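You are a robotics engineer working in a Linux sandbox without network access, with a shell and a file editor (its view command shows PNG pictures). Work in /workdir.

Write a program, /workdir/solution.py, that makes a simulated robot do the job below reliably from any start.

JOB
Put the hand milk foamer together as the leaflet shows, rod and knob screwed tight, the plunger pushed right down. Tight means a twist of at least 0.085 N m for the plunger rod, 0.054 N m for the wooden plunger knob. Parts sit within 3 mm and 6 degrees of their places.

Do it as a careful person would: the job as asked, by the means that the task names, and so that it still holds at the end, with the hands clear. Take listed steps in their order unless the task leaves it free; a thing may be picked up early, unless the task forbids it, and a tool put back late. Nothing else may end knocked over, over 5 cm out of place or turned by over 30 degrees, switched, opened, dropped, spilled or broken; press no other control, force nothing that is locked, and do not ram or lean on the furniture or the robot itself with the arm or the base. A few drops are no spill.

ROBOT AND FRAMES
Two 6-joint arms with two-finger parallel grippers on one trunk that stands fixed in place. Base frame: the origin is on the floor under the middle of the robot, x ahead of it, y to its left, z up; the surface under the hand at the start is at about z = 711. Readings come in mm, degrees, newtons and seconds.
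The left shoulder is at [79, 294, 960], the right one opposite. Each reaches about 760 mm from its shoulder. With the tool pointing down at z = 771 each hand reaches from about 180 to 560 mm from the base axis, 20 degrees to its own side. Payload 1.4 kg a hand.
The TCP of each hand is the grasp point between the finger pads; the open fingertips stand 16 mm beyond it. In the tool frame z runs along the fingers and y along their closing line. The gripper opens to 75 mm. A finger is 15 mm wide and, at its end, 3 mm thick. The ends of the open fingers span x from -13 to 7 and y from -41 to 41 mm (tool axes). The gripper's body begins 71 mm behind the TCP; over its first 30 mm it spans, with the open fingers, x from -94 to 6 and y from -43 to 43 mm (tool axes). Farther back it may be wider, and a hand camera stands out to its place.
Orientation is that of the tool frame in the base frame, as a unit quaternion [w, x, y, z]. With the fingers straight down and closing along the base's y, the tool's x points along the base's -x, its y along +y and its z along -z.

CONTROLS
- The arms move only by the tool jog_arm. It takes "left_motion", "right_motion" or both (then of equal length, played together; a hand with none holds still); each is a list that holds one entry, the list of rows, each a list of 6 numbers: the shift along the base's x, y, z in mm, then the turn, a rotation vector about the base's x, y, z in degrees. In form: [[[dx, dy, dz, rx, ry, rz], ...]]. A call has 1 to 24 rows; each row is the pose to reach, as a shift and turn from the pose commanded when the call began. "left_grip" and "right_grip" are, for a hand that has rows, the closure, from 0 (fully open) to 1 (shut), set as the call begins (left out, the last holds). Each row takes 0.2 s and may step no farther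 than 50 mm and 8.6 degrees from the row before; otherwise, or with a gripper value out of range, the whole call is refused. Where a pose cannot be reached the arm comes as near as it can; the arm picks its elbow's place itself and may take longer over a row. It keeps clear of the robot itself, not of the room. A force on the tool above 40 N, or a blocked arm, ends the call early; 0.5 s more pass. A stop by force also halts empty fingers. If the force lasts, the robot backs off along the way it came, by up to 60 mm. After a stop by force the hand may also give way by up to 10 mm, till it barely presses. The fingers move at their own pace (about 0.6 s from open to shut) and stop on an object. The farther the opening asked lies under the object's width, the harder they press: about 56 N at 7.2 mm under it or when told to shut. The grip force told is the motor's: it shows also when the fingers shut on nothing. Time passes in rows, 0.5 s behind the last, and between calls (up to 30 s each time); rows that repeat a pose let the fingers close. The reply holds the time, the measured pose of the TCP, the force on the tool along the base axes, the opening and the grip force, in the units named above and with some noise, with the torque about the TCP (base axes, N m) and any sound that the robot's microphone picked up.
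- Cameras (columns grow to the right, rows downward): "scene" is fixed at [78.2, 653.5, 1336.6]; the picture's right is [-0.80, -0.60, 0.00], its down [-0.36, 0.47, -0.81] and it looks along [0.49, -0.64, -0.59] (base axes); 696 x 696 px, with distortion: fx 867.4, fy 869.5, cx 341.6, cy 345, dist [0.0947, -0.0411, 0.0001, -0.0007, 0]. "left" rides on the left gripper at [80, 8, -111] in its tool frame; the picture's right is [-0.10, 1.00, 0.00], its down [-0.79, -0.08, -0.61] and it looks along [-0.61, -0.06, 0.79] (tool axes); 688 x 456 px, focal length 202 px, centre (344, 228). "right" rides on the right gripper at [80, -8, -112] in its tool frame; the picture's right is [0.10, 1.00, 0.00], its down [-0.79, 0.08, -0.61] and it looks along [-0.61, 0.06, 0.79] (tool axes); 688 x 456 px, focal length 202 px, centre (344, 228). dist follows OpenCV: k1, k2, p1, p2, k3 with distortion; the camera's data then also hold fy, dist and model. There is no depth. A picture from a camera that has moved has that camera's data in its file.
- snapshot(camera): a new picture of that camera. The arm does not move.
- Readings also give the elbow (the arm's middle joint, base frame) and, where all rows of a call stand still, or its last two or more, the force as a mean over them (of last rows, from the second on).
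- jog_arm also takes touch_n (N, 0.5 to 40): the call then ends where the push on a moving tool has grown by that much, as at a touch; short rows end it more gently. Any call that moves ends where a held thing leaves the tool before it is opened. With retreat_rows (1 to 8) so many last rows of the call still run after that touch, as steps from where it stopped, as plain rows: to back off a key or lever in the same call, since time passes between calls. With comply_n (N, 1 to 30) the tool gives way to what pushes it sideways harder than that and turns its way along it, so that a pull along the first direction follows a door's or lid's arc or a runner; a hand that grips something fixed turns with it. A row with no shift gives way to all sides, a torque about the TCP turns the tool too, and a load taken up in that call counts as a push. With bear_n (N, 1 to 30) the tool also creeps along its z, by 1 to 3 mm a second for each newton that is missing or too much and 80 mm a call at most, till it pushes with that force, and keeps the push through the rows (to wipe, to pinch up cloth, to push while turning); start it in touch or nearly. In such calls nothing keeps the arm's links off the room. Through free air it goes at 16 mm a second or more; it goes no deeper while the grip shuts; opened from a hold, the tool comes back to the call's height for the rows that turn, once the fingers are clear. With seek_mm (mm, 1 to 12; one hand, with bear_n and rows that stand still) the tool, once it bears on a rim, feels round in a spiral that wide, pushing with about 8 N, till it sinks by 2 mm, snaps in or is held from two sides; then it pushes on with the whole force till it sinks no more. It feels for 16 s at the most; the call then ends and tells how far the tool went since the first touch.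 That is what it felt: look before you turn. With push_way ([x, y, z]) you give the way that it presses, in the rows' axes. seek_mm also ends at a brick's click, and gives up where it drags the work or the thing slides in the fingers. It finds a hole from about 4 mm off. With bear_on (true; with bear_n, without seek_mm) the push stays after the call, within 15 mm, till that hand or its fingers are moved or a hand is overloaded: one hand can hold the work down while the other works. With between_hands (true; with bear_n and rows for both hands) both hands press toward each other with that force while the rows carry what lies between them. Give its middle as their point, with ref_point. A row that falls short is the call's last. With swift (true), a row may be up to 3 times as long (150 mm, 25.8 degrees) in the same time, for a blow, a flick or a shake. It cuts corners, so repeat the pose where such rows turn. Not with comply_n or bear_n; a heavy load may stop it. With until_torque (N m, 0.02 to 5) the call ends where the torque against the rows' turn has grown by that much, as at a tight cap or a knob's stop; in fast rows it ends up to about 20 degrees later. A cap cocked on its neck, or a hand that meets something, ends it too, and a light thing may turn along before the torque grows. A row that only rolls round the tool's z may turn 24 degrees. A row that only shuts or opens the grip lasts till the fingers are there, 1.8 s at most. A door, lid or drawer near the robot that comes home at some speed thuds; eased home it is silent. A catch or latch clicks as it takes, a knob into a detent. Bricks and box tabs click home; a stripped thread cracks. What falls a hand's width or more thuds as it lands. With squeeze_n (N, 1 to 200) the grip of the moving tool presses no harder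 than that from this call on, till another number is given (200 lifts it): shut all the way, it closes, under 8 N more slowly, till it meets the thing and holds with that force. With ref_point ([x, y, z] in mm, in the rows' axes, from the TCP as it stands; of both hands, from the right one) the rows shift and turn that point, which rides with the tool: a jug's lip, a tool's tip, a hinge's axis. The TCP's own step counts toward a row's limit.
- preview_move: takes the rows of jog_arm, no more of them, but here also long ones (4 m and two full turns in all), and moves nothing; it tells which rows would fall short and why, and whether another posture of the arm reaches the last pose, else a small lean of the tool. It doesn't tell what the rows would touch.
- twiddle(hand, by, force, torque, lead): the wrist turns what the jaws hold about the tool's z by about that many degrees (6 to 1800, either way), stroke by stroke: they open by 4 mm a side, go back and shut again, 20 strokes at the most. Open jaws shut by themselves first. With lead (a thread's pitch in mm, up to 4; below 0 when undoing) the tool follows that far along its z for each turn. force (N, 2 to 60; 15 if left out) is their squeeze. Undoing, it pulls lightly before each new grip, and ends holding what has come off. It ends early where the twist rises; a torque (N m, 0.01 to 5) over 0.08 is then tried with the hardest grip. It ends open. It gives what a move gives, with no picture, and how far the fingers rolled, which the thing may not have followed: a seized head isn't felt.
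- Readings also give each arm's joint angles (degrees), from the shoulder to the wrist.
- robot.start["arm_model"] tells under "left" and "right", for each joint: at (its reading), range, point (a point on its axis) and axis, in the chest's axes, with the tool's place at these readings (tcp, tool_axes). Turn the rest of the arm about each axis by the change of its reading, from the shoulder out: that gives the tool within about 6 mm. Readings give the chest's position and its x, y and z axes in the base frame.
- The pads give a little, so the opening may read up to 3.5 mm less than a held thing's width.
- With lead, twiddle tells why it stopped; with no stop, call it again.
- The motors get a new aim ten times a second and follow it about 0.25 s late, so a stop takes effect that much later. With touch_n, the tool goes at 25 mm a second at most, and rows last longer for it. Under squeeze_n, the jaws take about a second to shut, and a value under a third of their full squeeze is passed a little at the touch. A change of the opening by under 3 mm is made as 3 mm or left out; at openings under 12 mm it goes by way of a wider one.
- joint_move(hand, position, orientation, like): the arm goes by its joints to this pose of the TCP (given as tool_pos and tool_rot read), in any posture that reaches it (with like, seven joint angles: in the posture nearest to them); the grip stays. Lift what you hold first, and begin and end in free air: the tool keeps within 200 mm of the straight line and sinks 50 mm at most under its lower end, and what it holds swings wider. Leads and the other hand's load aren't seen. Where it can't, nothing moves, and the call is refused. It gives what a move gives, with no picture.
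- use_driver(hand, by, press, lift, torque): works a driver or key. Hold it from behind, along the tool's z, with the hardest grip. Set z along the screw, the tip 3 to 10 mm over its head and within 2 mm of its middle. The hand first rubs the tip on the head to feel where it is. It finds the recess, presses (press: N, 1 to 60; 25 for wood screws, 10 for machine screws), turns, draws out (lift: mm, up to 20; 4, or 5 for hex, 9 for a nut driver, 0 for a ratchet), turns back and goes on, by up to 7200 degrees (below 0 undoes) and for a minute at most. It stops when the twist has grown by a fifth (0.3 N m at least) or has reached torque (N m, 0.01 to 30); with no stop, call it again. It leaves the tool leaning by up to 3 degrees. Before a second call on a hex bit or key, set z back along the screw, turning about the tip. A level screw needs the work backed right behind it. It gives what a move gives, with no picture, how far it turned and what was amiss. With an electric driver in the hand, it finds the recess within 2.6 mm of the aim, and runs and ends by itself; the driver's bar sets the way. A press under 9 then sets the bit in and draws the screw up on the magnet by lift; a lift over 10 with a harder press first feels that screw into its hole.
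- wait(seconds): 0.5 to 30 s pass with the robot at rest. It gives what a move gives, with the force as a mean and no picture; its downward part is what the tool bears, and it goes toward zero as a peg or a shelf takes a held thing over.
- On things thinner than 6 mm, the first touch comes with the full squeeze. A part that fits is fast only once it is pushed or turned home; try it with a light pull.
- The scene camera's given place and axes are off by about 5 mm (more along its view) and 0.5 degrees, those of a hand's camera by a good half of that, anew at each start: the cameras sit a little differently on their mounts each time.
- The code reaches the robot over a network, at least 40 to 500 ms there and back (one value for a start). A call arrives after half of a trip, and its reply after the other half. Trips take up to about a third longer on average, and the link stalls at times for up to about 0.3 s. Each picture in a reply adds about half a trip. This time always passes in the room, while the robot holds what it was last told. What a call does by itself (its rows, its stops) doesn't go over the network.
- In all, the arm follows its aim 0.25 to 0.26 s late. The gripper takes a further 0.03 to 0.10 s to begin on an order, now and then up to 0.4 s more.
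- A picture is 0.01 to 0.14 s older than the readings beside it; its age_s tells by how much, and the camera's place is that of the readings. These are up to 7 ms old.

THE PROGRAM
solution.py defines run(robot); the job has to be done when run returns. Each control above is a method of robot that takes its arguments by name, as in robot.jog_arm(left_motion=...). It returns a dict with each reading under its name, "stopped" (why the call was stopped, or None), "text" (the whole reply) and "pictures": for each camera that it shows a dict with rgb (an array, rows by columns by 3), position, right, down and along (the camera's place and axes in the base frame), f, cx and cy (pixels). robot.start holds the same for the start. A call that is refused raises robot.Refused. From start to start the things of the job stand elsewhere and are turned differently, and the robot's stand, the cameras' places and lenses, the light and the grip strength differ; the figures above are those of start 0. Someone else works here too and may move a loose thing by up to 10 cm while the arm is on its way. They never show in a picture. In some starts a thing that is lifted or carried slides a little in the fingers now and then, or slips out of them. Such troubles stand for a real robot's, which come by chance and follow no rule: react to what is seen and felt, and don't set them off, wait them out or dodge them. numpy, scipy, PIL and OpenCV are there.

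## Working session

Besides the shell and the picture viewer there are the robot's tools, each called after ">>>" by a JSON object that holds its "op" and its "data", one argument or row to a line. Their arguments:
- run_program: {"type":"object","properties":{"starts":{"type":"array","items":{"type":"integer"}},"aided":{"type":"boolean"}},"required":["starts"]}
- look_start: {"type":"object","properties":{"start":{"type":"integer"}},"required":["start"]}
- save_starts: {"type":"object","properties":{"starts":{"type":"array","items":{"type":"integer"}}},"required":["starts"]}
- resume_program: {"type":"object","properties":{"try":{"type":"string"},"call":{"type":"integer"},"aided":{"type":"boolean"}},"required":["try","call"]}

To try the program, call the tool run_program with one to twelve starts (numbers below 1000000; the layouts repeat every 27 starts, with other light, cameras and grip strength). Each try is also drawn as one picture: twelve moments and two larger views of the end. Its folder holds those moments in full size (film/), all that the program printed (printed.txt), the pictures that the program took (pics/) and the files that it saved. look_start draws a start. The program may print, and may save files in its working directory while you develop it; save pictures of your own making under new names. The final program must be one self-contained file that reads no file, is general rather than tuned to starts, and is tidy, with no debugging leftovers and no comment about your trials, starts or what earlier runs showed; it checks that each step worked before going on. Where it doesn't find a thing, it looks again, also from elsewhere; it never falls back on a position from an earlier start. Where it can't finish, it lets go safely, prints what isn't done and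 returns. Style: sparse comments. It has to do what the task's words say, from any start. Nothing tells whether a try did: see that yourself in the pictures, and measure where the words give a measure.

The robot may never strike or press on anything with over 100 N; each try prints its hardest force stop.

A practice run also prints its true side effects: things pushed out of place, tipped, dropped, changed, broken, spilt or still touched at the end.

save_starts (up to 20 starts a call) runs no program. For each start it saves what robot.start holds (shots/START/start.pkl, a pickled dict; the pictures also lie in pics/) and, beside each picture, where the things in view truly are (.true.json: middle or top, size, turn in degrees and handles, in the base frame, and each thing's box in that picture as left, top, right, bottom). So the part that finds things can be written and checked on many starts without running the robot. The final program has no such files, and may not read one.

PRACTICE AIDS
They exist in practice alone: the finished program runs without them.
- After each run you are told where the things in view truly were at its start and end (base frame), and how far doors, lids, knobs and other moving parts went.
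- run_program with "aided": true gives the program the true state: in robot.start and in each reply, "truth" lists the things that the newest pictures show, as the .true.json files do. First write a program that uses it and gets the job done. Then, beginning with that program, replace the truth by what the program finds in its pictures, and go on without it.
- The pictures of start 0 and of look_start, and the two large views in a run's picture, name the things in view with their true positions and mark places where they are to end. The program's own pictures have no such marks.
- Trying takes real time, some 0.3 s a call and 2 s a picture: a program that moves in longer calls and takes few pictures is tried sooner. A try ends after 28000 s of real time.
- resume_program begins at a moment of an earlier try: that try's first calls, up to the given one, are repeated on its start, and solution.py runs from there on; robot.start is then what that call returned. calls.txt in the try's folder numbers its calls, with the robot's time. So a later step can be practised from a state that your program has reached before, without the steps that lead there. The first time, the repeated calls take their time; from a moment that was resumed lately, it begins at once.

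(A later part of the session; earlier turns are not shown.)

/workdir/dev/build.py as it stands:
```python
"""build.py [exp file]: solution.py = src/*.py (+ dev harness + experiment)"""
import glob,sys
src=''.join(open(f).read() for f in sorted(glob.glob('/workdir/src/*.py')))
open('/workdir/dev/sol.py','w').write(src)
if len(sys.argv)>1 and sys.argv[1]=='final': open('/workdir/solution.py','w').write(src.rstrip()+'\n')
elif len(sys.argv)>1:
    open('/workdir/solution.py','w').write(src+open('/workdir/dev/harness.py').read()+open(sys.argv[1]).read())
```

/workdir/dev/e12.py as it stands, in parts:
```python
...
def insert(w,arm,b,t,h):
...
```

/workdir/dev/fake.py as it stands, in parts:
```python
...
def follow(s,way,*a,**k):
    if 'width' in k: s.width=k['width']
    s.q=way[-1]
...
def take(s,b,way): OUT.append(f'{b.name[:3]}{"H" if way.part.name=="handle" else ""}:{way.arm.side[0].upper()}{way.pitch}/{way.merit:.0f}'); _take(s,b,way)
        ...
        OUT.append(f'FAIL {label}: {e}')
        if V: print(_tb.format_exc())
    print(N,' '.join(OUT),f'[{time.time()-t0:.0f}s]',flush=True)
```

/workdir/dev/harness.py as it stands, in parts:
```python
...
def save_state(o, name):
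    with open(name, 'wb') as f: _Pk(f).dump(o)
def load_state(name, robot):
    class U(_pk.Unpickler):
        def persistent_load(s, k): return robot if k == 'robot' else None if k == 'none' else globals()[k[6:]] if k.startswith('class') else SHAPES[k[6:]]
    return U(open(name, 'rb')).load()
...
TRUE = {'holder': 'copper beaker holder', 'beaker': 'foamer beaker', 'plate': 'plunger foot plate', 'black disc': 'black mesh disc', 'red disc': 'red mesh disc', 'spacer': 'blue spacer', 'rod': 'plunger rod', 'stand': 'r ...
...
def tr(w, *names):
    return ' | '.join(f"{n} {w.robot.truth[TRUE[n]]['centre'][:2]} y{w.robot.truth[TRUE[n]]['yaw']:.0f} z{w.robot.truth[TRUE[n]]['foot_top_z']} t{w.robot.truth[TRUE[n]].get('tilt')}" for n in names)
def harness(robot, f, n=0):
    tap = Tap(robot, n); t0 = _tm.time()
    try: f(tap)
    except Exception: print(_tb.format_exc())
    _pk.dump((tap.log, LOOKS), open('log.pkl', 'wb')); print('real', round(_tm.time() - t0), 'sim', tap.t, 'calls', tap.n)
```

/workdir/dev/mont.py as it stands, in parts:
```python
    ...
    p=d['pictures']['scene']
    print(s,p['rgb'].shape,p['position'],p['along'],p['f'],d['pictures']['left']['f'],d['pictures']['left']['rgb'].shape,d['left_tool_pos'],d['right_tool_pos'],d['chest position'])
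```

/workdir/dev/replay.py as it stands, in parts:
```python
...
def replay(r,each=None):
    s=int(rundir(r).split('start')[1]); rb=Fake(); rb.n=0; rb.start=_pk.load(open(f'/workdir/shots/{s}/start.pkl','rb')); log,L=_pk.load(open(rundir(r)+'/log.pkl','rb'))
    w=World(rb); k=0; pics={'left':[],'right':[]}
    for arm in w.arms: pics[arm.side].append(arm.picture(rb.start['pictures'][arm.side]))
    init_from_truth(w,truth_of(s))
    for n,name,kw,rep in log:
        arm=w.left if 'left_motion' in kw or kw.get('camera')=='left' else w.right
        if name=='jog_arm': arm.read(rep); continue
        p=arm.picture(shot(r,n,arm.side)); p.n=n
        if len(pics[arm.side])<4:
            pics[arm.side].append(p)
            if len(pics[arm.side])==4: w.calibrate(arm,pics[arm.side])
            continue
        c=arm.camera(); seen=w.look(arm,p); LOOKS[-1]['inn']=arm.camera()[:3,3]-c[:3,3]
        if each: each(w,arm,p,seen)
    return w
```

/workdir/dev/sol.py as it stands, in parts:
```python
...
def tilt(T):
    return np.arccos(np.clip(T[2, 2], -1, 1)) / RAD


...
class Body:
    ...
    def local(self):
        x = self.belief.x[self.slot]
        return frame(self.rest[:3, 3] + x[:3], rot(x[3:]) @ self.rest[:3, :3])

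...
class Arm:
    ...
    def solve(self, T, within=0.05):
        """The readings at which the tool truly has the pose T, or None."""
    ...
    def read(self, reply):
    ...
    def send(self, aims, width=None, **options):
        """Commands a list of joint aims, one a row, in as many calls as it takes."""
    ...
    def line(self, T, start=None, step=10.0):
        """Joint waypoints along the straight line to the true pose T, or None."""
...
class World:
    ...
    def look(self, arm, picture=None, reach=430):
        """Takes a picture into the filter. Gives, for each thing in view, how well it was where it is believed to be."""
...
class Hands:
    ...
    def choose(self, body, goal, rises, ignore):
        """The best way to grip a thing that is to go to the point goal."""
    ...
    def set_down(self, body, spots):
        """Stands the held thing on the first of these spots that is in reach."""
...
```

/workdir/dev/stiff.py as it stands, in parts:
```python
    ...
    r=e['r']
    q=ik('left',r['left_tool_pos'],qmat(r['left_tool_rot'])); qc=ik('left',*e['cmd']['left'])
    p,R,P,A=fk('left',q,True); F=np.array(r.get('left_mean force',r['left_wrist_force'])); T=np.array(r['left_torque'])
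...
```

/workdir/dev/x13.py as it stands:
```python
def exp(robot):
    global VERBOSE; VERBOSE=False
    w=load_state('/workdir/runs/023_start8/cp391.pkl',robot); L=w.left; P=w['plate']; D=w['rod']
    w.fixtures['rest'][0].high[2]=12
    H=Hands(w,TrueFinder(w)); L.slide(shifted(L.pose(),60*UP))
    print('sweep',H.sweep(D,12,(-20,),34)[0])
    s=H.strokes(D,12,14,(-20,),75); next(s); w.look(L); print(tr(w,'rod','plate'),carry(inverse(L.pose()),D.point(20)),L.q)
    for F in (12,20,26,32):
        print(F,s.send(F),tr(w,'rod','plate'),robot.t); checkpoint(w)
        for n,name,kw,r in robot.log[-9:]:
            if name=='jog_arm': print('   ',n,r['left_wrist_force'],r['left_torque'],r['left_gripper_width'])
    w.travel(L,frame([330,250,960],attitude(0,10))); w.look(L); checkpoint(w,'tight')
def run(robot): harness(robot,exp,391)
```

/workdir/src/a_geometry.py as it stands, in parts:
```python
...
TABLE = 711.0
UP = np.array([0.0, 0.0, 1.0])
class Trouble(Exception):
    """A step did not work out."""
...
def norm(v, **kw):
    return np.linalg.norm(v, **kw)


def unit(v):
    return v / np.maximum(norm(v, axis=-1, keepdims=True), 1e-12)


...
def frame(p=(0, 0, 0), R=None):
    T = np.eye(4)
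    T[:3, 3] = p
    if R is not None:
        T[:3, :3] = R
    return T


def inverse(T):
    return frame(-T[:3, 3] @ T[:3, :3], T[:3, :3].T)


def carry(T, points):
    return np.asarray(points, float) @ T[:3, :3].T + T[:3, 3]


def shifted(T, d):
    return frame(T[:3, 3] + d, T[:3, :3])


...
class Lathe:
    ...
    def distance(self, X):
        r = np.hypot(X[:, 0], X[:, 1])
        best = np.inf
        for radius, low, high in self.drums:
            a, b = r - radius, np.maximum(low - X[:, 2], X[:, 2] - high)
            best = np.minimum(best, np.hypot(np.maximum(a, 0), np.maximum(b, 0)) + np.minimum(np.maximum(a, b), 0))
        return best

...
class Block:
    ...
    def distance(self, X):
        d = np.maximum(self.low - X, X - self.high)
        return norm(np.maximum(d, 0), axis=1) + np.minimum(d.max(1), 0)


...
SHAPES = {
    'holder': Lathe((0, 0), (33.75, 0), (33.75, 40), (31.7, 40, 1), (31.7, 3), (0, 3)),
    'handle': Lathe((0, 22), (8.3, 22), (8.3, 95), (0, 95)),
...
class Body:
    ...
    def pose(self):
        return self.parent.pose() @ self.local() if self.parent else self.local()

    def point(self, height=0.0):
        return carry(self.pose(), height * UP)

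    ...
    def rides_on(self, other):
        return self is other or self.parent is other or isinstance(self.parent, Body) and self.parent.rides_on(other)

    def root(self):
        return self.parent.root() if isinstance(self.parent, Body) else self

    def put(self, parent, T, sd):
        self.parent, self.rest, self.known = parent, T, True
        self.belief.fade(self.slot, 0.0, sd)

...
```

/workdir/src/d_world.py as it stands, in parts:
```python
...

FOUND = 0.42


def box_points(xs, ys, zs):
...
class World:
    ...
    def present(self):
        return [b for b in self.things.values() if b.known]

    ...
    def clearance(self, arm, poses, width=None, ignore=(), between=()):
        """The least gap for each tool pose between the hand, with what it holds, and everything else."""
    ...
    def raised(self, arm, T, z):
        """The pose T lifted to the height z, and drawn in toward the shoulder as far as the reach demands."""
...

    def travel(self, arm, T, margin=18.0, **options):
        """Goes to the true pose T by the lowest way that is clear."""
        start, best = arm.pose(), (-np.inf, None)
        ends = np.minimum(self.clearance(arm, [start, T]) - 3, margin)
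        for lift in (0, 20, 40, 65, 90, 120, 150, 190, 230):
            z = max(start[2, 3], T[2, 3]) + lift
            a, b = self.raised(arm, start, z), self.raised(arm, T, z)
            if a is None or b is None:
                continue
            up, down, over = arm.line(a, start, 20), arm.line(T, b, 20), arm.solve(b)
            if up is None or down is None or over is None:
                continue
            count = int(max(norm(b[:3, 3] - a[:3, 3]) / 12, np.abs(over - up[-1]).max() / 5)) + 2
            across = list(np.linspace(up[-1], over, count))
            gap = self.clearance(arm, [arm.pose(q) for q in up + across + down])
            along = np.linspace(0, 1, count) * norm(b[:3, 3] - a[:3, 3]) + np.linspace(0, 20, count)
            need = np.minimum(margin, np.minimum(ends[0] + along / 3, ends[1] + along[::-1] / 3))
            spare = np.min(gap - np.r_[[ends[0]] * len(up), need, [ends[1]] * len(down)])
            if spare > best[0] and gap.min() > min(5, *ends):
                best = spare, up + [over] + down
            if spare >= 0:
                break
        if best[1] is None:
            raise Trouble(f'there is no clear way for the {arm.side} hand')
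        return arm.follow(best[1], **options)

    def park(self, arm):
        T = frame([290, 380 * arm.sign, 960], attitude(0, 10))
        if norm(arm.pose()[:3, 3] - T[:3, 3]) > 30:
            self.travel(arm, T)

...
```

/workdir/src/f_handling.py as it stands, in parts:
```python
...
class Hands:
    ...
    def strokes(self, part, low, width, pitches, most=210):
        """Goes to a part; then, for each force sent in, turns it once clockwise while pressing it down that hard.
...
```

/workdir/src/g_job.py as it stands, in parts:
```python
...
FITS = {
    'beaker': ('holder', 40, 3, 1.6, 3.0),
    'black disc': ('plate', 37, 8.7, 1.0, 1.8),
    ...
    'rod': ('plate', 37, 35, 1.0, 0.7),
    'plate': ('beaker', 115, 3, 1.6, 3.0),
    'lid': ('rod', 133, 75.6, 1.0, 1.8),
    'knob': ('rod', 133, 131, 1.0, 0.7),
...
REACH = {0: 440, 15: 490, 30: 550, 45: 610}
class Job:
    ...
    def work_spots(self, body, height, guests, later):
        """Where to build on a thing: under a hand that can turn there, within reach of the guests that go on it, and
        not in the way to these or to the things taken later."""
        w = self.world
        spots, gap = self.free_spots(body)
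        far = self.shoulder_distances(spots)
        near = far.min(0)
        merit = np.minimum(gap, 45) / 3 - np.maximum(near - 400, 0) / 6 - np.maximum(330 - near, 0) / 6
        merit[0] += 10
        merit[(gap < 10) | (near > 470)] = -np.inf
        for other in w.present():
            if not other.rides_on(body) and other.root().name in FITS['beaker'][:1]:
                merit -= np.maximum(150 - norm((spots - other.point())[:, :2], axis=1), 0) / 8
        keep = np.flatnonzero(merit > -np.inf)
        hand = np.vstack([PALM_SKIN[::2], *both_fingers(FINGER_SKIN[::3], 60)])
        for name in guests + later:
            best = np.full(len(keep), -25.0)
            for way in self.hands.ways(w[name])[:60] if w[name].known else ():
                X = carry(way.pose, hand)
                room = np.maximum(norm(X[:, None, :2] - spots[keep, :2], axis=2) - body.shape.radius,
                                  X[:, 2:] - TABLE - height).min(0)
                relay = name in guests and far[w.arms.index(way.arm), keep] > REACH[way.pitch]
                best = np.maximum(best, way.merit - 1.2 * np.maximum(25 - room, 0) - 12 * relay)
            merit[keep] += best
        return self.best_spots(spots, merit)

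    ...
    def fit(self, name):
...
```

```bash
cd /workdir; python3 - <<'EOF'
p='/workdir/src/d_world.py'; s=open(p).read()
s=s.replace('''        for lift in (0, 20, 40, 65, 90, 120, 150, 190, 230):
            z = max(start[2, 3], T[2, 3]) + lift
''','''        low, high = sorted([start[2, 3], T[2, 3]])
        for z in np.arange(low, max(high + 100, TABLE + 360), 22):
''')
s=s.replace('''            if spare > best[0] and gap''','''            if DBG: print('   via', round(z), 'spare', round(spare, 1), 'ends', ends, len(up), count, len(down), np.argmin(gap), gap.min().round(1), a[:3, 3], b[:3, 3])
            if spare > best[0] and gap''')
s=s.replace("FOUND = 0.42\n","FOUND = 0.42\nDBG = False\n")
open(p,'w').write(s)
p='/workdir/src/g_job.py'; s=open(p).read()
s=s.replace('''                relay = name in guests and far[w.arms.index(way.arm), keep] > REACH[way.pitch]
                best = np.maximum(best, way.merit - 1.2 * np.maximum(25 - room, 0) - 12 * relay)
''','''                stretch = np.clip(far[w.arms.index(way.arm), keep] - REACH[way.pitch] + 60, 0, 60) * (name in guests)
                best = np.maximum(best, way.merit - 1.2 * np.maximum(25 - room, 0) - stretch / 4)
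''')
open(p,'w').write(s)
p='/workdir/dev/fake.py'; s=open(p).read()
s=s.replace('''        if V: print(_tb.format_exc())''','''        if V:
            print(_tb.format_exc()[-400:]); DBG=True
            try: f(*a)
            except Trouble: pass
            DBG=False''')
open(p,'w').write(s)
EOF
(python3 dev/fake.py 0,1,2,3,4,5,6,7,8,9,10,11,12,13 > /tmp/f1.txt 2>&1 &  python3 dev/fake.py 14,15,16,17,18,19,20,21,22,23,24,25,26 > /tmp/f2.txt 2>&1; wait); cat /tmp/f1.txt /tmp/f2.txt
```

```text
0 hol:L30/33 >(473,182) bea:L15/35 pla:L0/35 >(405,322) bla:L0/32 spa:L0/36 red:L15/30 rod:L45/30 ~l210p0 ~l135p-20 pla:L30/33 lid:L15/35 kno:L45/31 ~l210p-15 [22s]
1 holH:R45/31 >(463,-337) bea:L30/-15 >(460,-33) bea:R15/34 pla:L15/35 >(456,54) bla:R30/28 spa:L15/35 red:R15/25 rod:R45/30 ~l195p-15 ~l30p-20 pla:R30/33 lid:L0/-13 >(460,1) lid:R15/35 kno:R0/17 ~r210p-0 [21s]
2 holH:R30/31 >(413,-337) bea:L15/-15 >(410,2) bea:R15/35 bla:L30/28 spa:R30/33 red:R30/27 rod:R45/6 ~l210p0 ~l45p-20 pla:R30/33 lid:R45/31 FAIL the lid over the rod: there is no clear way for the right hand [19s]
3 bea:L15/35 pla:L30/31 >(406,372) bla:L0/31 spa:L0/36 red:L15/30 rod:L30/32 ~l210p0 ~l210p-20 pla:L30/33 lid:L15/33 kno:L30/33 ~l165p-15 [19s]
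4 holH:R45/31 >(463,-337) bea:L45/-17 >(555,-45) bea:R30/32 pla:L15/35 >(456,54) bla:L30/29 spa:L15/34 red:R30/27 rod:R45/25 ~l195p-15 ~l30p-20 pla:R30/33 lid:R45/31 kno:R0/28 ~r210p0 [20s]
5 holH:L30/33 >(413,-143) bea:L30/33 bla:L15/30 spa:L15/35 red:L45/26 rod:L45/27 ~l210p0 ~l45p-20 pla:L45/31 lid:L45/31 kno:R15/35 ~r210p0 [18s]
6 hol:L30/-17 >(463,-91) bea:L30/33 pla:L0/36 >(456,252) bla:L15/30 spa:L0/35 red:L30/28 rod:L45/31 ~l210p0 ~l60p-20 pla:L45/31 lid:L45/31 kno:R30/31 ~r165p-15 [18s]
7 hol:L30/-16 >(463,-91) bea:L30/33 bla:L0/31 spa:L30/33 red:L30/28 rod:L45/11 ~l210p-0 ~l45p-20 pla:L45/31 lid:L45/31 kno:R0/1 FAIL the knob on the rod: there is no clear way for the right hand [15s]
8 holH:L15/35 >(435,230) bea:L15/35 pla:R45/25 FAIL setting out the foot plate: there is no clear way for the right hand [12s]
9 holH:L30/33 >(413,0) bea:L30/32 pla:L45/25 >(406,-267) bla:R30/27 spa:R30/33 red:R0/31 rod:L45/-23 >(400,86) rod:R30/33 ~r210p-0 ~r210p-20 pla:R30/33 lid:L15/33 kno:R15/34 ~l150p-15 [21s]
10 holH:R45/31 FAIL setting out the holder: there is no clear way for the right hand [6s]
11 holH:L15/35 >(463,268) bea:L45/31 pla:L30/-15 >(455,-107) bla:R30/28 spa:L30/33 red:R15/30 rod:L45/31 ~r210p0 ~r45p-20 pla:L45/31 lid:L15/35 kno:L45/31 ~l210p0 [18s]
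12 holH:L15/35 >(363,314) bea:L15/35 bla:L0/32 spa:L0/35 red:L15/30 rod:L30/32 ~l210p0 ~l60p-20 pla:L15/33 lid:L0/33 kno:L30/32 ~l210p0 [21s]
13 holH:R45/31 FAIL setting out the holder: there is no clear way for the right hand [5s]
14 holH:L30/33 >(413,118) bea:L15/35 pla:R45/28 >(406,-282) bla:R0/31 spa:L15/-14 >(400,0) spa:R0/36 red:R0/31 rod:R45/29 FAIL the rod on the stud: there is no clear way for the right hand [15s]
15 holH:L30/33 >(413,-11) bea:L30/32 pla:L45/31 >(406,128) bla:R30/28 spa:L0/35 red:R30/27 rod:L45/31 ~l210p0 ~l75p-20 pla:L30/33 lid:L30/33 kno:R15/34 ~r165p-15 [21s]
16 holH:L30/33 >(363,24) bea:L15/34 pla:L0/36 >(356,152) bla:R30/28 spa:L0/37 FAIL the spacer on the stud: there is no clear way for the right hand [14s]
17 holH:R45/30 FAIL setting out the holder: there is no clear way for the right hand [5s]
18 holH:R15/34 >(363,80) bea:L15/35 bla:R0/31 spa:R15/30 red:R0/31 rod:R15/33 ~r210p0 ~r30p-20 pla:L30/33 lid:L15/35 kno:R30/33 ~l210p0 [24s]
19 hol:L30/33 >(413,264) bea:L30/33 pla:R30/33 >(406,-316) bla:R0/31 spa:R0/35 red:R0/31 rod:R30/33 FAIL the rod on the stud: there is no clear way for the right hand [16s]
20 holH:R45/28 FAIL setting out the holder: there is no clear way for the right hand [5s]
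21 hol:R30/32 FAIL setting out the holder: there is no clear way for the right hand [6s]
22 holH:L15/33 >(363,214) bea:L15/35 bla:R0/30 spa:R0/31 red:R15/30 rod:R30/33 ~l210p0 FAIL screwing the rod on: there is no clear way for the right hand [15s]
23 FAIL finding the parts: there is no clear way for the left hand [0s]
24 holH:L30/33 >(413,118) bea:L15/35 pla:R0/32 >(406,-330) bla:R0/30 spa:R45/29 FAIL the spacer on the stud: there is no clear way for the right hand [13s]
25 holH:R45/31 >(463,-297) bea:L45/-17 >(460,90) bea:R30/33 pla:L0/36 >(456,190) bla:L30/28 spa:L15/35 red:R45/26 rod:L45/29 ~l210p-0 ~l60p-20 pla:R45/30 lid:L0/-12 >(460,125) lid:R30/33 kno:R15/35 ~r210p-0 [21s]
26 holH:R45/11 FAIL setting out the holder: there is no clear way for the right hand [5s]
```

```bash
cd /workdir; python3 dev/fake.py 13,23,22 v 2>&1 | grep -v '^ *File\|\^\^\|~~' | cut -c1-190 | awk 'NR%2==1 || /FAIL/' | head -40
```

```text
{b.name[:3]}{"H" if way.part.name=="handle" else ""}:{way.arm.side[0].upper()}{way.pitch}/{way.merit:.0f}'); _take(s,b,way)

   via 856 spare -51.3 ends [18. 18.] 1 45 2 24 -33.3 [ 290.   -379.99  960.  ] [531.72  71.68 855.91]
   via 900 spare -55.1 ends [18. 18.] 1 44 4 26 -37.1 [ 290.   -379.99  960.  ] [531.72  71.68 899.91]
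   via 944 spare -54.6 ends [18. 18.] 1 44 6 26 -36.6 [ 290.   -379.99  960.  ] [531.72  71.68 943.91]
   via 988 spare -55.9 ends [18. 18.] 2 44 8 27 -37.9 [ 290.   -379.99  987.91] [531.72  71.68 987.91]
   via 1032 spare -48.3 ends [18. 18.] 4 43 10 28 -30.3 [ 290.   -379.99 1031.91] [ 519.94   62.39 1031.91]
13 holH:R45/31 FAIL setting out the holder: there is no clear way for the right hand holH:R45/31 [10s]
    for label,f,*a in JOB.steps(): f(*a)
Trouble: there is no clear way for the left hand
23 FAIL finding the parts: there is no clear way for the left hand [0s]
    for label,f,*a in JOB.steps(): f(*a)

   via 928 spare -15.9 ends [10.88 18.  ] 2 38 1 21 2.1 [354.54  53.85 928.11] [ 290. -380.  960.]
   via 972 spare -15.5 ends [10.88 18.  ] 4 38 1 23 2.5 [354.54  53.85 972.11] [ 290.   -380.    972.11]
   via 1016 spare -15.6 ends [10.88 18.  ] 6 38 3 25 2.4 [ 354.54   53.85 1016.11] [ 290.   -380.   1016.11]
22 holH:L15/33 >(363,214) bea:L15/35 bla:R0/30 spa:R0/31 red:R15/30 rod:R30/33 ~l210p0 FAIL screwing the rod on: there is no clear way for the right hand ~l210p0 [15s]
```

```bash
cd /workdir; python3 - <<'EOF'
p='/workdir/src/d_world.py'; s=open(p).read()
a=s.index("    def travel(self"); b=s.index("    def park(self")
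s=s[:a]+'''    def route(self, arm, start, T, z, radius):
        """Joint waypoints up from start, across at the height z and no farther out than radius, and down to T."""
        a, b = self.raised(arm, start, z), self.raised(arm, T, z)
        if a is None or b is None:
            return None
        turns = [a, b]
        for i, via in ((1, a), (-1, b)):
            out = (via[:3, 3] - arm.shoulder) * [1, 1, 0]
            if norm(out) > radius:
                turns.insert(i, shifted(via, unit(out) * (radius - norm(out))))
        up, down, turns = arm.line(a, start, 20), arm.line(T, b, 20), [arm.solve(via) for via in turns]
        if up is None or down is None or any(q is None for q in turns):
            return None
        return up, turns, down

    def travel(self, arm, T, margin=18.0, **options):
        """Goes to the true pose T by the lowest way that is clear."""
        start, best = arm.pose(), (-np.inf, None)
        ends = np.minimum(self.clearance(arm, [start, T]) - 3, margin)
        low, high = sorted([start[2, 3], T[2, 3]])
        for radius, z in itertools.product((np.inf, 420, 330), np.arange(low, max(high + 80, TABLE + 330), 24)):
            route = self.route(arm, start, T, z, radius)
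            if route is None:
                continue
            up, turns, down = route
            across = [arm.pose(q) for a, b in zip(turns, turns[1:])
                      for q in np.linspace(a, b, int(np.abs((b - a) * [4, 3, 3, 2, 2, 1]).max() / 6) + 2)]
            steps = norm(np.diff([P[:3, 3] for P in across], axis=0), axis=1) + 1
            along = np.r_[0, np.cumsum(steps)]
            need = np.minimum(margin, np.minimum(ends[0] + along / 3, ends[1] + (along[-1] - along) / 3))
            gap = self.clearance(arm, [arm.pose(q) for q in up] + across + [arm.pose(q) for q in down])
            spare = np.min(gap - np.r_[[ends[0]] * len(up), need, [ends[1]] * len(down)])
            if DBG: print('   via', radius, round(z), 'spare', round(spare, 1), 'ends', ends, len(up), len(across), len(down), np.argmin(gap), gap.min().round(1))
            if spare > best[0] and gap.min() > min(5, *ends):
                best = spare, up + turns[1:] + down
            if spare >= 0:
                break
        if best[1] is None:
            raise Trouble(f'there is no clear way for the {arm.side} hand')
        return arm.follow(best[1], **options)

'''+s[b:]
open(p,'w').write(s)
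import pickle,numpy as np
for s in range(40):
    d=pickle.load(open(f'shots/{s}/start.pkl','rb')); print(s,np.round(d['left_tool_pos']).astype(int),np.round(d['right_tool_pos']).astype(int),end='; ')
EOF
cat > dev/fakeall.sh <<'EOF'
cd /workdir; (python3 dev/fake.py 0,1,2,3,4,5,6,7,8,9,10,11,12,13 > /tmp/f1.txt 2>&1 &  python3 dev/fake.py 14,15,16,17,18,19,20,21,22,23,24,25,26 > /tmp/f2.txt 2>&1; wait); cat /tmp/f1.txt /tmp/f2.txt
EOF
bash dev/fakeall.sh | grep -E "FAIL|Err"
```

```text
0 [338 209 971] [ 367 -462  949]; 1 [294 161 988] [ 268 -454  998]; 2 [358 168 951] [ 314 -107  978]; 3 [304 254 950] [ 308 -385  987]; 4 [358 164 950] [ 265 -458  995]; 5 [ 275  190 1014] [326 -76 952]; 6 [329 215 950] [ 377 -444  950]; 7 [340 202 972] [326 -75 951]; 8 [387 274 956] [269 -50 992]; 9 [347 190 950] [320 -89 951]; 10 [357 230 950] [ 267  -72 1016]; 11 [312 243 979] [ 383 -433  947]; 12 [325 223 950] [ 368 -461  949]; 13 [355 168 949] [ 316 -109  975]; 14 [328 521 951] [ 295 -156  993]; 15 [325 225 981] [326 -71 951]; 16 [288 167 997] [ 351 -486  949]; 17 [322  84 951] [ 347 -186  950]; 18 [264  77 999] [ 289 -166  993]; 19 [361 161 951] [ 314 -111  979]; 20 [352 177 950] [ 277 -443 1011]; 21 [320  92 951] [ 324 -223  950]; 22 [308 124 950] [ 302 -142  981]; 23 [ 315  236 1024] [272 -25 951]; 24 [309 117 995] [ 356 -168  950]; 25 [312 242 978] [ 288 -426  990]; 26 [327 223 949] [ 347 -497  949]; 27 [ 272  197 1026] [326 -75 950]; 28 [340 202 950] [ 353 -175  950]; 29 [360 163 951] [ 307 -127  950]; 30 [304 299 991] [270 -20 951]; 31 [314 119 951] [ 353 -177  951]; 32 [283 178 993] [268 -55 951]; 33 [307 247 949] [ 268  -58 1009]; 34 [325 267 988] [322 -88 951]; 35 [ 276  186 1019] [268 -53 951]; 36 [348 190 950] [ 278 -442 1003]; 37 [351 177 950] [ 354 -482  949]; 38 [313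 241 988] [270 -35 951]; 39 [298 259 983] [261 -77 999]; 21 hol:R30/32 >(459,-315) bea:R45/28 bla:R0/31 spa:R0/36 red:R0/30 rod:R45/29 ~l210p0 ~l45p-20 pla:R45/22 lid:R45/22 kno:R45/21 FAIL screwing the knob tight: there is no room to turn the knob [29s]
23 FAIL finding the parts: there is no clear way for the left hand [0s]
```

```bash
cd /workdir; python3 - <<'EOF'
p='/workdir/src/d_world.py'; s=open(p).read()
s=s.replace('''        a, b = self.raised(arm, start, z), self.raised(arm, T, z)
        if a is None or b is None:
            return None
        turns = [a, b]
''','''        rising = z > start[2, 3] + 1
        a, b = self.raised(arm, start, z) if rising else start, self.raised(arm, T, z)
        if a is None or b is None:
            return None
        turns = [b]
''')
s=s.replace("        for i, via in ((1, a), (-1, b)):\n","        for i, via in ((0, a), (-1, b)):\n")
s=s.replace('''        up, down, turns = arm.line(a, start, 20), arm.line(T, b, 20), [arm.solve(via) for via in turns]
        if up is None or down is None or any(q is None for q in turns):
            return None
        return up, turns, down
''','''        up, down = arm.line(a, start, 20) if rising else [arm.q], arm.line(T, b, 20)
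        turns = [arm.solve(via) for via in turns]
        if up is None or down is None or any(q is None for q in turns):
            return None
        return up, up[-1:] + turns, down
''')
open(p,'w').write(s)
p='/workdir/src/g_job.py'; s=open(p).read()
a=s.index("        for other in w.present():\n            if not other.rides_on(body) and other.root()"); b=s.index("        keep = np.flatnonzero(merit")
s=s[:a]+'''        for shape, T in w.fixtures.values():
            room = np.min([shape.distance(carry(inverse(T), spots + h * UP)) for h in (200, 330)], 0)
            merit -= np.maximum(130 - room, 0) / 2
        if body is not w['holder']:
            merit -= np.maximum(150 - norm(spots - w['holder'].point(), axis=1), 0) / 6
'''+s[b:]
open(p,'w').write(s)
EOF
bash dev/fakeall.sh
```

```text
0 hol:L30/33 >(473,182) bea:L15/35 bla:L0/31 spa:L0/36 red:L15/29 rod:L45/31 ~l210p-0 ~l105p-20 pla:L30/33 lid:L15/35 kno:L45/31 ~l210p-15 [23s]
1 holH:R45/31 >(463,-337) bea:L30/-15 >(460,-33) bea:R15/34 pla:L15/35 >(456,54) bla:R30/28 spa:L15/35 red:R15/25 rod:R45/30 ~l195p-15 ~l30p-20 pla:R30/33 lid:L0/-13 >(460,1) lid:R15/35 kno:R0/17 ~r210p-0 [23s]
2 holH:R30/31 >(413,-337) bea:L15/-15 >(410,2) bea:R15/35 bla:L30/28 spa:R30/33 red:R30/27 rod:R45/6 ~l210p0 ~l45p-20 pla:R30/33 lid:R45/31 kno:R30/32 ~r210p0 [27s]
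3 bea:L15/35 bla:R45/26 spa:L30/33 red:L30/28 rod:L30/32 ~l210p-0 ~l45p-20 pla:L30/33 lid:L15/33 kno:L30/33 ~l165p-15 [20s]
4 holH:R45/31 >(463,-337) bea:L45/-17 >(555,-45) bea:R30/32 pla:L15/35 >(456,54) bla:L30/29 spa:L15/34 red:R30/27 rod:R45/25 ~l195p-15 ~l30p-20 pla:R30/33 lid:R45/31 kno:R0/28 ~r210p0 [25s]
5 holH:L30/33 >(413,-143) bea:L30/33 bla:L15/30 spa:L15/35 red:L45/26 rod:L45/27 ~l210p0 ~l45p-20 pla:L45/31 lid:L45/31 kno:R15/35 ~r210p0 [20s]
6 hol:L30/-17 >(463,-91) bea:L30/33 pla:L0/36 >(456,252) bla:L15/30 spa:L0/35 red:L30/28 rod:L45/31 ~l210p0 ~l60p-20 pla:L45/31 lid:L45/31 kno:R30/31 ~r165p-15 [19s]
7 hol:L30/-16 >(463,-91) bea:L30/33 bla:L0/31 spa:L30/33 red:L30/28 rod:L45/11 ~l210p-0 ~l45p-20 pla:L45/31 lid:L45/31 kno:R0/1 ~r165p-15 [21s]
8 holH:L15/35 >(435,230) bea:L15/35 pla:R45/25 >(404,-338) bla:R15/30 spa:R30/30 red:R0/31 rod:R30/33 ~r210p-0 ~r210p-20 pla:R0/-14 >(356,129) pla:L30/33 lid:L45/30 kno:L30/33 ~l210p0 [36s]
9 holH:L30/33 >(413,0) bea:L30/32 pla:L45/25 >(406,-267) bla:R30/27 spa:R30/33 red:R0/31 rod:L45/-23 >(400,86) rod:R30/33 ~r210p-0 ~r210p-20 pla:R30/33 lid:L15/33 kno:R15/34 ~l150p-15 [26s]
10 holH:R45/31 >(399,-335) bea:L15/-14 >(515,52) bea:R30/32 bla:L0/30 spa:L15/34 red:R15/30 rod:L45/31 ~l210p0 ~l60p-20 pla:R30/33 lid:R45/31 kno:R15/35 FAIL the knob on the rod: there is no clear way for the right hand [32s]
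11 holH:L15/35 >(463,268) bea:L45/31 pla:L30/-15 >(456,372) bla:L15/28 spa:L0/37 red:L30/28 rod:L45/31 ~l210p0 ~l60p-20 pla:L30/33 lid:L15/35 kno:L45/31 ~l210p0 [20s]
12 holH:L15/35 >(363,314) bea:L15/35 bla:L0/32 spa:L0/35 red:L15/30 rod:L30/32 ~l210p0 ~l60p-20 pla:L15/33 lid:L0/33 kno:L30/32 ~l210p0 [23s]
13 holH:R45/31 >(413,-337) bea:L30/-15 >(458,2) bea:R15/34 pla:L0/37 >(406,102) bla:L30/28 spa:L0/35 red:R30/26 rod:R30/33 ~l210p-0 ~l60p-20 pla:R30/33 lid:R45/31 kno:R15/34 ~r210p0 [31s]
14 holH:L30/33 >(413,118) bea:L15/35 pla:L0/31 >(454,222) bla:L30/28 spa:L15/35 red:L45/27 rod:L45/28 ~l210p0 ~l60p-20 pla:L30/33 lid:L30/32 kno:R30/33 ~l210p0 [22s]
15 holH:L30/33 >(413,-11) bea:L30/32 pla:L45/31 >(406,128) bla:R30/28 spa:L0/35 red:R30/27 rod:L45/31 ~l210p0 ~l75p-20 pla:L30/33 lid:L30/33 kno:R15/34 ~r165p-15 [23s]
16 holH:L30/33 >(363,24) bea:L15/34 pla:L0/36 >(356,152) bla:R30/28 spa:L0/37 red:L30/28 rod:L45/30 ~l210p0 ~l120p-20 pla:L30/33 lid:L15/35 kno:R15/35 ~l210p0 [27s]
17 hol:L30/32 >(509,214) bea:L30/33 pla:R0/36 >(406,-294) bla:R0/31 spa:R30/33 red:R0/31 rod:R45/27 ~r210p0 ~r210p-20 pla:R15/-14 >(406,5) pla:L30/33 lid:L15/33 kno:R0/-12 >(400,0) kno:L15/34 ~l165p-15 [27s]
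18 holH:R15/34 >(363,80) bea:L15/35 bla:R0/31 spa:R15/30 red:R0/31 rod:R15/33 ~r210p0 ~r30p-20 pla:L30/33 lid:L15/35 kno:R30/33 ~l210p0 [30s]
19 hol:L30/33 >(413,264) bea:L30/33 pla:R30/33 >(406,-316) bla:R0/31 spa:R0/35 red:R0/31 rod:R30/33 ~r210p0 ~r210p-20 pla:R15/-14 >(406,55) pla:L30/33 lid:L0/31 kno:L45/31 ~l210p-0 [25s]
20 holH:R45/28 >(413,-299) bea:L15/-14 >(529,112) bea:R45/30 pla:L0/37 >(406,92) bla:L15/30 spa:L15/35 red:R15/29 rod:R30/33 ~l210p0 ~l60p-20 pla:R30/33 lid:R45/31 kno:R15/33 ~r210p0 [30s]
21 holH:R30/32 >(363,92) bea:L15/35 pla:L0/30 >(416,-55) bla:R0/31 spa:R0/36 red:R0/31 rod:R45/29 ~r210p0 FAIL tightening the rod: there is no room to turn the rod [21s]
22 holH:L15/33 >(363,214) bea:L15/35 bla:R0/30 spa:R0/31 red:R15/30 rod:R30/33 ~l210p0 ~l75p-20 pla:L30/33 lid:L0/33 kno:R45/30 ~l210p0 [25s]
23 hol:L30/32 >(413,-117) bea:L30/33 bla:L0/32 spa:L15/35 red:L30/28 rod:L30/32 ~l210p0 ~l45p-20 pla:L45/31 lid:L30/32 kno:R0/28 ~r210p0 [24s]
24 holH:L30/33 >(413,118) bea:L15/35 pla:R0/32 >(406,-330) bla:R0/30 spa:R45/29 red:R0/31 rod:R45/29 ~r210p-0 ~r210p-20 pla:R45/31 lid:L15/32 kno:R30/33 ~l210p0 [25s]
25 holH:R45/31 >(463,-297) bea:L45/-17 >(460,90) bea:R30/33 pla:L0/36 >(456,190) bla:L30/28 spa:L15/35 red:R45/26 rod:L45/29 ~l210p-0 ~l60p-20 pla:R45/30 lid:L0/-12 >(460,125) lid:R30/33 kno:R15/35 ~r210p-0 [23s]
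26 holH:R45/11 >(463,-335) bea:L30/-15 >(555,88) bea:R45/30 bla:L30/28 spa:L30/33 red:L45/27 rod:L45/23 ~l195p-15 ~l30p-20 pla:R45/31 lid:L0/-12 >(460,75) lid:R30/33 kno:R15/33 ~r210p0 [22s]
```

```bash
cd /workdir; python3 dev/build.py dev/x13.py
```

```text
(no output)
```

>>> {"op": "resume_program", "data": {
  "try": "023_start8",
  "call": 391,
  "aided": true
}}

```text
start 8: the program ran to its end; ended at 762 s after 42 calls; force stops 0; side effects: none; picture: runs/025_start8/film.png
truly, at the start (base frame, mm): copper beaker holder middle [520.0, 152.0, 758.0], turned -153.0 degrees; foamer beaker middle [501.0, 298.0, 768.0], turned -171.0 degrees; plunger foot plate middle [407.0, 156.0, 729.0], turned -41.0 degrees; black mesh disc middle [383.0, 54.0, 735.0], turned -80.0 degrees; blue spacer middle [469.0, 58.0, 716.0], turned 48.0 degrees; red mesh disc middle [400.0, -37.0, 735.0], turned -80.0 degrees; copper foamer lid middle [391.0, 293.0, 724.0], turned 114.0 degrees; plunger rod middle [475.0, -7.0, 783.0], turned -82.0 degrees; wooden plunger knob middle [386.0, -133.0, 723.0], turned 153.0 degrees; disc rest middle [391.0, 9.0, 726.0], turned -80.0 degrees; pebble middle [524.0, -142.0, 798.0], turned 42.0 degrees; pebble middle [538.0, -100.0, 797.0], turned -4.0 degrees; bamboo plant middle [580.0, -137.0, 1018.0], turned -80.0 degrees; rod stand middle [475.0, -7.0, 722.0], turned -82.0 degrees; pebble middle [538.0, -160.0, 797.0], turned -70.0 degrees; pebble middle [560.0, -93.0, 798.0], turned -12.0 degrees
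truly, at the end (base frame, mm): copper beaker holder middle [520.0, 152.0, 758.0], turned -153.0 degrees; foamer beaker middle [501.0, 298.0, 768.0], turned -171.0 degrees; plunger foot plate middle [419.0, 146.0, 729.0], turned -163.0 degrees; black mesh disc middle [420.0, 146.0, 722.0], turned -58.0 degrees; blue spacer middle [420.0, 147.0, 730.0], turned -106.0 degrees; red mesh disc middle [420.0, 146.0, 737.0], turned -152.0 degrees; copper foamer lid middle [391.0, 293.0, 724.0], turned 114.0 degrees; plunger rod middle [419.0, 146.0, 806.0], turned 149.0 degrees; wooden plunger knob middle [386.0, -133.0, 723.0], turned 153.0 degrees; disc rest middle [391.0, 9.0, 726.0], turned -80.0 degrees; pebble middle [538.0, -160.0, 797.0], turned -70.0 degrees; rod stand middle [471.0, -5.0, 722.0], turned -83.0 degrees; pebble middle [560.0, -168.0, 797.0], turned -75.0 degrees; bamboo plant middle [580.0, -137.0, 1018.0], turned -80.0 degrees; pebble middle [582.0, -160.0, 798.0], turned -47.0 degrees; pebble middle [538.0, -100.0, 797.0], turned -4.0 degrees
sweep 45
rod [413.0, 151.0] y-76 z[740.0, 873.0] t0 | plate [413.0, 151.0] y-50 z[711.0, 748.0] t0 [-1.75 -0.87  8.33] [ 6.66 45.6  99.02 42.42 67.81 89.6 ]
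12 (45, np.float64(0.07)) rod [413.0, 155.0] y-118 z[740.0, 873.0] t0 | plate [413.0, 155.0] y-92 z[711.0, 748.0] t0 704.3
== checkpoint 406  t=704.3
    399 [-0.7, 0.0, 0.0] [0.01, 0.04, 0.01] 12.4
    400 [-0.2, 0.5, 10.7] [-0.01, 0.0, 0.02] 12.4
    401 [-1.1, 0.6, 12.7] [0.1, -0.05, 0.07] 12.4
    402 [2.7, -0.3, 0.5] [0.07, -0.01, -0.02] 12.4
    403 [-0.2, 0.5, -0.2] [-0.03, 0.01, -0.01] 33.6
    404 [0.6, -0.2, -0.5] [0.01, -0.01, -0.02] 33.6
    406 [-1.8, 0.3, -0.1] [0.04, 0.03, 0.01] 33.6
20 (90, np.float64(0.11)) rod [415.0, 152.0] y-157 z[740.0, 873.0] t0 | plate [415.0, 152.0] y-130 z[711.0, 748.0] t0 720.3
== checkpoint 414  t=720.3
    406 [-1.8, 0.3, -0.1] [0.04, 0.03, 0.01] 33.6
    407 [-0.5, 0.5, 1.1] [0.09, 0.05, -0.02] 12.4
    408 [-1.4, 1.0, 19.1] [-0.03, 0.01, -0.01] 12.4
    409 [-0.5, -0.4, 21.1] [0.18, -0.06, 0.11] 12.4
    410 [1.6, -0.1, 0.1] [0.03, 0.01, 0.05] 12.4
    411 [0.6, 0.6, 0.0] [-0.03, -0.01, 0.04] 34.4
    412 [1.4, 0.1, -0.6] [0.0, 0.0, -0.01] 34.4
    414 [0.8, 0.4, -0.1] [-0.02, 0.03, 0.01] 34.4
26 (135, np.float64(0.23)) rod [417.0, 148.0] y176 z[740.0, 873.0] t0 | plate [417.0, 148.0] y-152 z[711.0, 748.0] t0 737.4
== checkpoint 422  t=737.4
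    414 [0.8, 0.4, -0.1] [-0.02, 0.03, 0.01] 34.4
    415 [1.2, 0.6, 0.9] [0.04, 0.03, -0.01] 12.4
    416 [-1.7, 1.2, 26.4] [-0.12, -0.09, 0.0] 12.4
    417 [1.4, -0.9, 26.3] [0.08, 0.07, 0.23] 12.4
    418 [2.1, -1.4, 1.0] [0.03, 0.01, 0.01] 12.4
    419 [-0.8, -0.3, -0.1] [-0.02, 0.01, 0.01] 34.2
    420 [0.2, -0.1, -0.5] [0.0, -0.02, -0.01] 34.2
    422 [-0.6, 1.1, 0.2] [0.01, -0.03, -0.01] 34.2
32 (180, np.float64(0.21)) rod [419.0, 146.0] y149 z[740.0, 873.0] t0 | plate [419.0, 146.0] y-163 z[711.0, 748.0] t0 755.4
== checkpoint 430  t=755.4
    422 [-0.6, 1.1, 0.2] [0.01, -0.03, -0.01] 34.2
    423 [-0.3, 0.3, 0.4] [0.0, 0.02, 0.01] 12.4
    424 [-0.8, 0.2, 28.1] [-0.17, -0.18, 0.02] 12.4
    425 [0.6, 0.4, 31.8] [0.02, 0.16, 0.21] 12.4
    426 [2.6, -0.8, 1.2] [0.02, 0.02, -0.01] 12.4
    427 [0.7, 0.2, 0.9] [-0.02, 0.06, 0.0] 34.4
    428 [0.1, 0.1, -1.3] [-0.01, -0.01, 0.0] 34.4
    430 [-0.8, 0.1, -0.2] [-0.01, -0.01, 0.03] 34.4
== checkpoint 433 tight t=762.1
real 175 sim 762.1 calls 433
```

```bash
cd /workdir
cat > dev/trace.py <<'EOF'
def _wrap(cls, name, after):
    f = getattr(cls, name)
    def g(s, *a, **k):
        r = f(s, *a, **k); after(s, r, *a, **k); return r
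    setattr(cls, name, g)
def _t(w, n):
    t = w.robot.truth.get(TRUE.get(n))
    return '' if t is None else f"true {t['centre'][:2]} z{t['foot_top_z']} t{t.get('tilt')} y{t['yaw']:.0f}"
def _p(s, *a): print(f'[{s.world.robot.n}|{s.world.robot.t:.0f}]', *a)
_wrap(Hands, 'take', lambda s, r, b, way: _p(s, 'took', b.name, way.part.name, way.arm.side, way.pitch, 'w', way.arm.width, 'local', b.local()[:3, 3], 'tilt %.1f' % tilt(b.pose()), 'm %.2f' % b.match))
_wrap(Hands, 'bring', lambda s, r, b, *a: r and _p(s, 'brought', b.name, b.point(), 'local', b.local()[:3, 3], 'tilt %.1f' % tilt(b.pose()), 'w', s.way.arm.width, _t(s.world, b.name)))
_wrap(Hands, 'set_down', lambda s, r, b, *a: _p(s, 'down', b.name, b.point(), _t(s.world, b.name)))
_wrap(Hands, 'watch', lambda s, r, b, t, *a: _p(s, '   watch', b.name, carry(inverse(t.pose()), b.point()), 'F', s.way.arm.force, 'm %.2f %.2f' % (b.match, t.match), _t(s.world, b.name), '|', _t(s.world, t.name)))
_wrap(Job, 'fit', lambda s, r, n: (_p(s, 'fitted', n, s.world[n].local()[:3, 3], 'm %.2f' % s.world[n].match, _t(s.world, n))))
_wrap(Hands, 'sweep', lambda s, r, b, *a: _p(s, 'sweep', b.name, r[0], r[1].side, '%.0f' % (180 - tilt(r[2]))))
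def job_of(w, finder):
    j = Job.__new__(Job); j.world = w; j.finder = finder(w); j.hands = Hands(w, j.finder); return j
def cp(j, tag=''):
    save_state(j, f'cp{j.world.robot.n}.pkl'); print(f'== cp {j.world.robot.n} {tag} t={j.world.robot.t}')
EOF
cat > dev/build.py <<'EOF'
"""build.py [exp file | final]: solution.py = src/*.py (+ dev harness + experiment)"""
import glob,sys,ast
src=''.join(open(f).read() for f in sorted(glob.glob('/workdir/src/*.py')))
open('/workdir/dev/sol.py','w').write(src)
if len(sys.argv)>1:
    out=src.rstrip()+'\n' if sys.argv[1]=='final' else src+''.join(open(f).read() for f in ['/workdir/dev/harness.py','/workdir/dev/trace.py']+sys.argv[1:])
    ast.parse(out); open('/workdir/solution.py','w').write(out)
EOF
sed -i 's/^LOOKS, SAVE_LOOKS, VERBOSE = .*/LOOKS, SAVE_LOOKS, VERBOSE = [], True, False/' dev/harness.py
cat > dev/x14.py <<'EOF'
def exp(robot):
    w=load_state('/workdir/runs/025_start8/cp433.pkl',robot); w.front,w.left_end=320,360
    j=job_of(w,TrueFinder); H=j.hands; w.look(w.left)
    b=w['holder']; spots=j.work_spots(b,120,['beaker','lid','knob'],[]); print(np.array(spots)[:,:2].tolist())
    spots=[s for s in spots if norm(s-b.point())>60]
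    H.take(b,H.choose(b,spots[0],(0,22),[])); H.set_down(b,spots); cp(j,'holder')
    j.fit('beaker'); cp(j,'beaker')
    j.fit('plate'); cp(j,'plunger')
    j.fit('lid'); cp(j,'lid')
def run(robot): harness(robot,exp,433)
EOF
python3 dev/build.py dev/x14.py
```

```text
(no output)
```

>>> {"op": "resume_program", "data": {
  "try": "025_start8",
  "call": 433,
  "aided": true
}}

```text
start 8: the program ran to its end; ended at 966 s after 118 calls; force stops 0; side effects: none; picture: runs/026_start8/film.png
truly, at the start (base frame, mm): copper beaker holder middle [520.0, 152.0, 758.0], turned -153.0 degrees; foamer beaker middle [501.0, 298.0, 768.0], turned -171.0 degrees; plunger foot plate middle [407.0, 156.0, 729.0], turned -41.0 degrees; black mesh disc middle [383.0, 54.0, 735.0], turned -80.0 degrees; blue spacer middle [469.0, 58.0, 716.0], turned 48.0 degrees; red mesh disc middle [400.0, -37.0, 735.0], turned -80.0 degrees; copper foamer lid middle [391.0, 293.0, 724.0], turned 114.0 degrees; plunger rod middle [475.0, -7.0, 783.0], turned -82.0 degrees; wooden plunger knob middle [386.0, -133.0, 723.0], turned 153.0 degrees; disc rest middle [391.0, 9.0, 726.0], turned -80.0 degrees; pebble middle [524.0, -142.0, 798.0], turned 42.0 degrees; pebble middle [538.0, -100.0, 797.0], turned -4.0 degrees; bamboo plant middle [580.0, -137.0, 1018.0], turned -80.0 degrees; rod stand middle [475.0, -7.0, 722.0], turned -82.0 degrees; pebble middle [538.0, -160.0, 797.0], turned -70.0 degrees; pebble middle [560.0, -93.0, 798.0], turned -12.0 degrees
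truly, at the end (base frame, mm): copper beaker holder middle [344.0, 196.0, 758.0], turned -136.0 degrees; foamer beaker middle [356.0, 208.0, 774.0], turned -177.0 degrees; black mesh disc middle [356.0, 208.0, 732.0], turned -53.0 degrees; red mesh disc middle [356.0, 208.0, 747.0], turned -147.0 degrees; copper foamer lid middle [355.0, 208.0, 836.0], turned 119.0 degrees; plunger rod middle [355.0, 208.0, 816.0], turned 153.0 degrees; wooden plunger knob middle [386.0, -133.0, 723.0], turned 153.0 degrees; disc rest middle [391.0, 9.0, 726.0], turned -80.0 degrees; rod stand middle [471.0, -5.0, 722.0], turned -83.0 degrees; leaflet middle [704.0, 138.0, 844.0], turned -90.0 degrees; pebble middle [538.0, -100.0, 797.0], turned -4.0 degrees; pebble middle [560.0, -168.0, 797.0], turned -75.0 degrees; pebble middle [560.0, -93.0, 798.0], turned -12.0 degrees; bamboo plant middle [580.0, -137.0, 1018.0], turned -80.0 degrees; pebble middle [582.0, -160.0, 798.0], turned -47.0 degrees; pebble middle [582.0, -100.0, 798.0], turned -73.0 degrees
 23.77  -0.16 100.74] tilt 1.8 m 0.71
[464|823] brought beaker [354.87 209.01 767.83] local [ 24.46  -0.25 100.  ] tilt 0.5 w 59.0 true [355.0, 209.0] z[768.0, 883.0] t1 y-177
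[471|831]    watch beaker [ 0.56 -0.28 34.85] F [-0.3  0.1 -1. ] m 0.73 0.60 true [357.0, 208.0] z[745.0, 860.0] t1 y-177 | true [344.0, 196.0] z[711.0, 806.0] t0 y-136
[473|835]    watch beaker [ 1.04 -0.99  5.7 ] F [-1.5  0.5  1.4] m 0.61 0.66 true [356.0, 208.0] z[716.0, 831.0] t0 y-177 | true [344.0, 196.0] z[711.0, 806.0] t0 y-136
[476|838] fitted beaker [ 0.39 -0.21  4.27] m 0.65 true [356.0, 208.0] z[716.0, 831.0] t0 y-177
== cp 476 beaker t=838.5
[485|852] took plate rod left 30 w 4.6 local [ 68.85   0.29 127.82] tilt 1.3 m 0.73
[487|857] brought plate [352.85 208.12 846.63] local [ 68.71   0.27 128.38] tilt 0.2 w 4.6 true [352.0, 208.0] z[847.0, 884.0] t0 y-158
[503|882]    watch plate [  0.26   0.79 110.55] F [-0.6  0.4 -0.7] m 0.69 0.53 true [355.0, 208.0] z[826.0, 864.0] t0 y-158 | true [356.0, 208.0] z[716.0, 831.0] t0 y-177
[505|885]    watch plate [-0.44  0.06 75.21] F [ 0.3  0.2 -0.1] m 0.38 0.61 true [355.0, 209.0] z[791.0, 829.0] t1 y-158 | true [356.0, 208.0] z[716.0, 831.0] t0 y-177
[507|889]    watch plate [-0.25 -0.19 39.69] F [ 0.6  0.8 -1. ] m 0.48 0.56 true [355.0, 209.0] z[755.0, 793.0] t0 y-159 | true [356.0, 208.0] z[716.0, 831.0] t0 y-177
[509|893]    watch plate [-0.1  -0.22  5.32] F [-1.4 -0.4  1.1] m 0.48 0.68 true [355.0, 209.0] z[721.0, 759.0] t1 y-159 | true [356.0, 208.0] z[716.0, 831.0] t0 y-177
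[512|897] fitted plate [-0.21  0.63  3.39] m 0.48 true [355.0, 209.0] z[721.0, 758.0] t0 y-159
== cp 512 plunger t=896.7
[521|913] took lid lid left 15 w 21.0 local [ 6.67 -0.07 32.34] tilt 0.4 m 0.71
[523|918] brought lid [358.48 206.59 896.44] local [ 6.17 -0.08 32.77] tilt 1.2 w 21.0 true [358.0, 207.0] z[896.0, 923.0] t0 y118
[544|955]    watch lid [ -0.89   1.83 129.98] F [-0.5 -0.6  0. ] m 0.87 0.56 true [357.0, 208.0] z[878.0, 905.0] t1 y119 | true [355.0, 209.0] z[750.0, 883.0] t0 y153
[546|959]    watch lid [ 0.31  0.96 95.53] F [-0.6 -0.3 -0.7] m 0.83 0.69 true [355.0, 208.0] z[844.0, 870.0] t0 y119 | true [355.0, 208.0] z[750.0, 883.0] t0 y153
[548|962]    watch lid [-0.    0.17 77.84] F [-1.2 -0.2 -1. ] m 0.83 0.72 true [355.0, 208.0] z[826.0, 853.0] t0 y119 | true [355.0, 208.0] z[750.0, 883.0] t0 y153
[551|966] fitted lid [ 0.1  -0.22 74.98] m 0.91 true [355.0, 208.0] z[823.0, 849.0] t0 y119
== cp 551 lid t=965.6
real 395 sim 965.6 calls 551
```

```bash
cd /workdir; python3 - <<'EOF'
p='/workdir/src/g_job.py'; s=open(p).read()
s=s.replace("('holder', 40, 3, 1.6","('holder', 40, 5, 1.6").replace("('beaker', 115, 3, 1.6","('beaker', 115, 5, 1.6").replace("133, 75.6","133, 73.3")
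open(p,'w').write(s)
p='/workdir/src/a_geometry.py'; s=open(p).read()
s=s.replace("(31.7, 3), (0, 3))","(31.7, 5), (0, 5))")
open(p,'w').write(s)
EOF
cat > dev/x15.py <<'EOF'
def exp(robot):
    j=load_state('/workdir/runs/026_start8/cp551.pkl',robot); w=j.world; H=j.hands
    for n,t,z in (('beaker','holder',5),('plate','beaker',5),('lid','rod',73.3)): w[n].put(w[t],frame(z*UP),[.5,.5,.4,.2,.2,1])
    j.fit('knob'); cp(j,'knob on'); K=w['knob']
    s=H.strokes(K,5,26.7,(0,15)); next(s)
    for k in range(14):
        r=s.send(6); print(k,'%d %.2f'%r,'z %.1f'%K.local()[2,3],tr(w,'knob','rod','beaker','holder').replace('t0',''),robot.t); cp(j)
        t=robot.truth
        if k>1 and abs(t[TRUE['rod']]['yaw']-y0)>40: break
        y0=t[TRUE['rod']]['yaw']
def run(robot): harness(robot,exp,551)
EOF
python3 dev/build.py dev/x15.py
```

```text
(no output)
```

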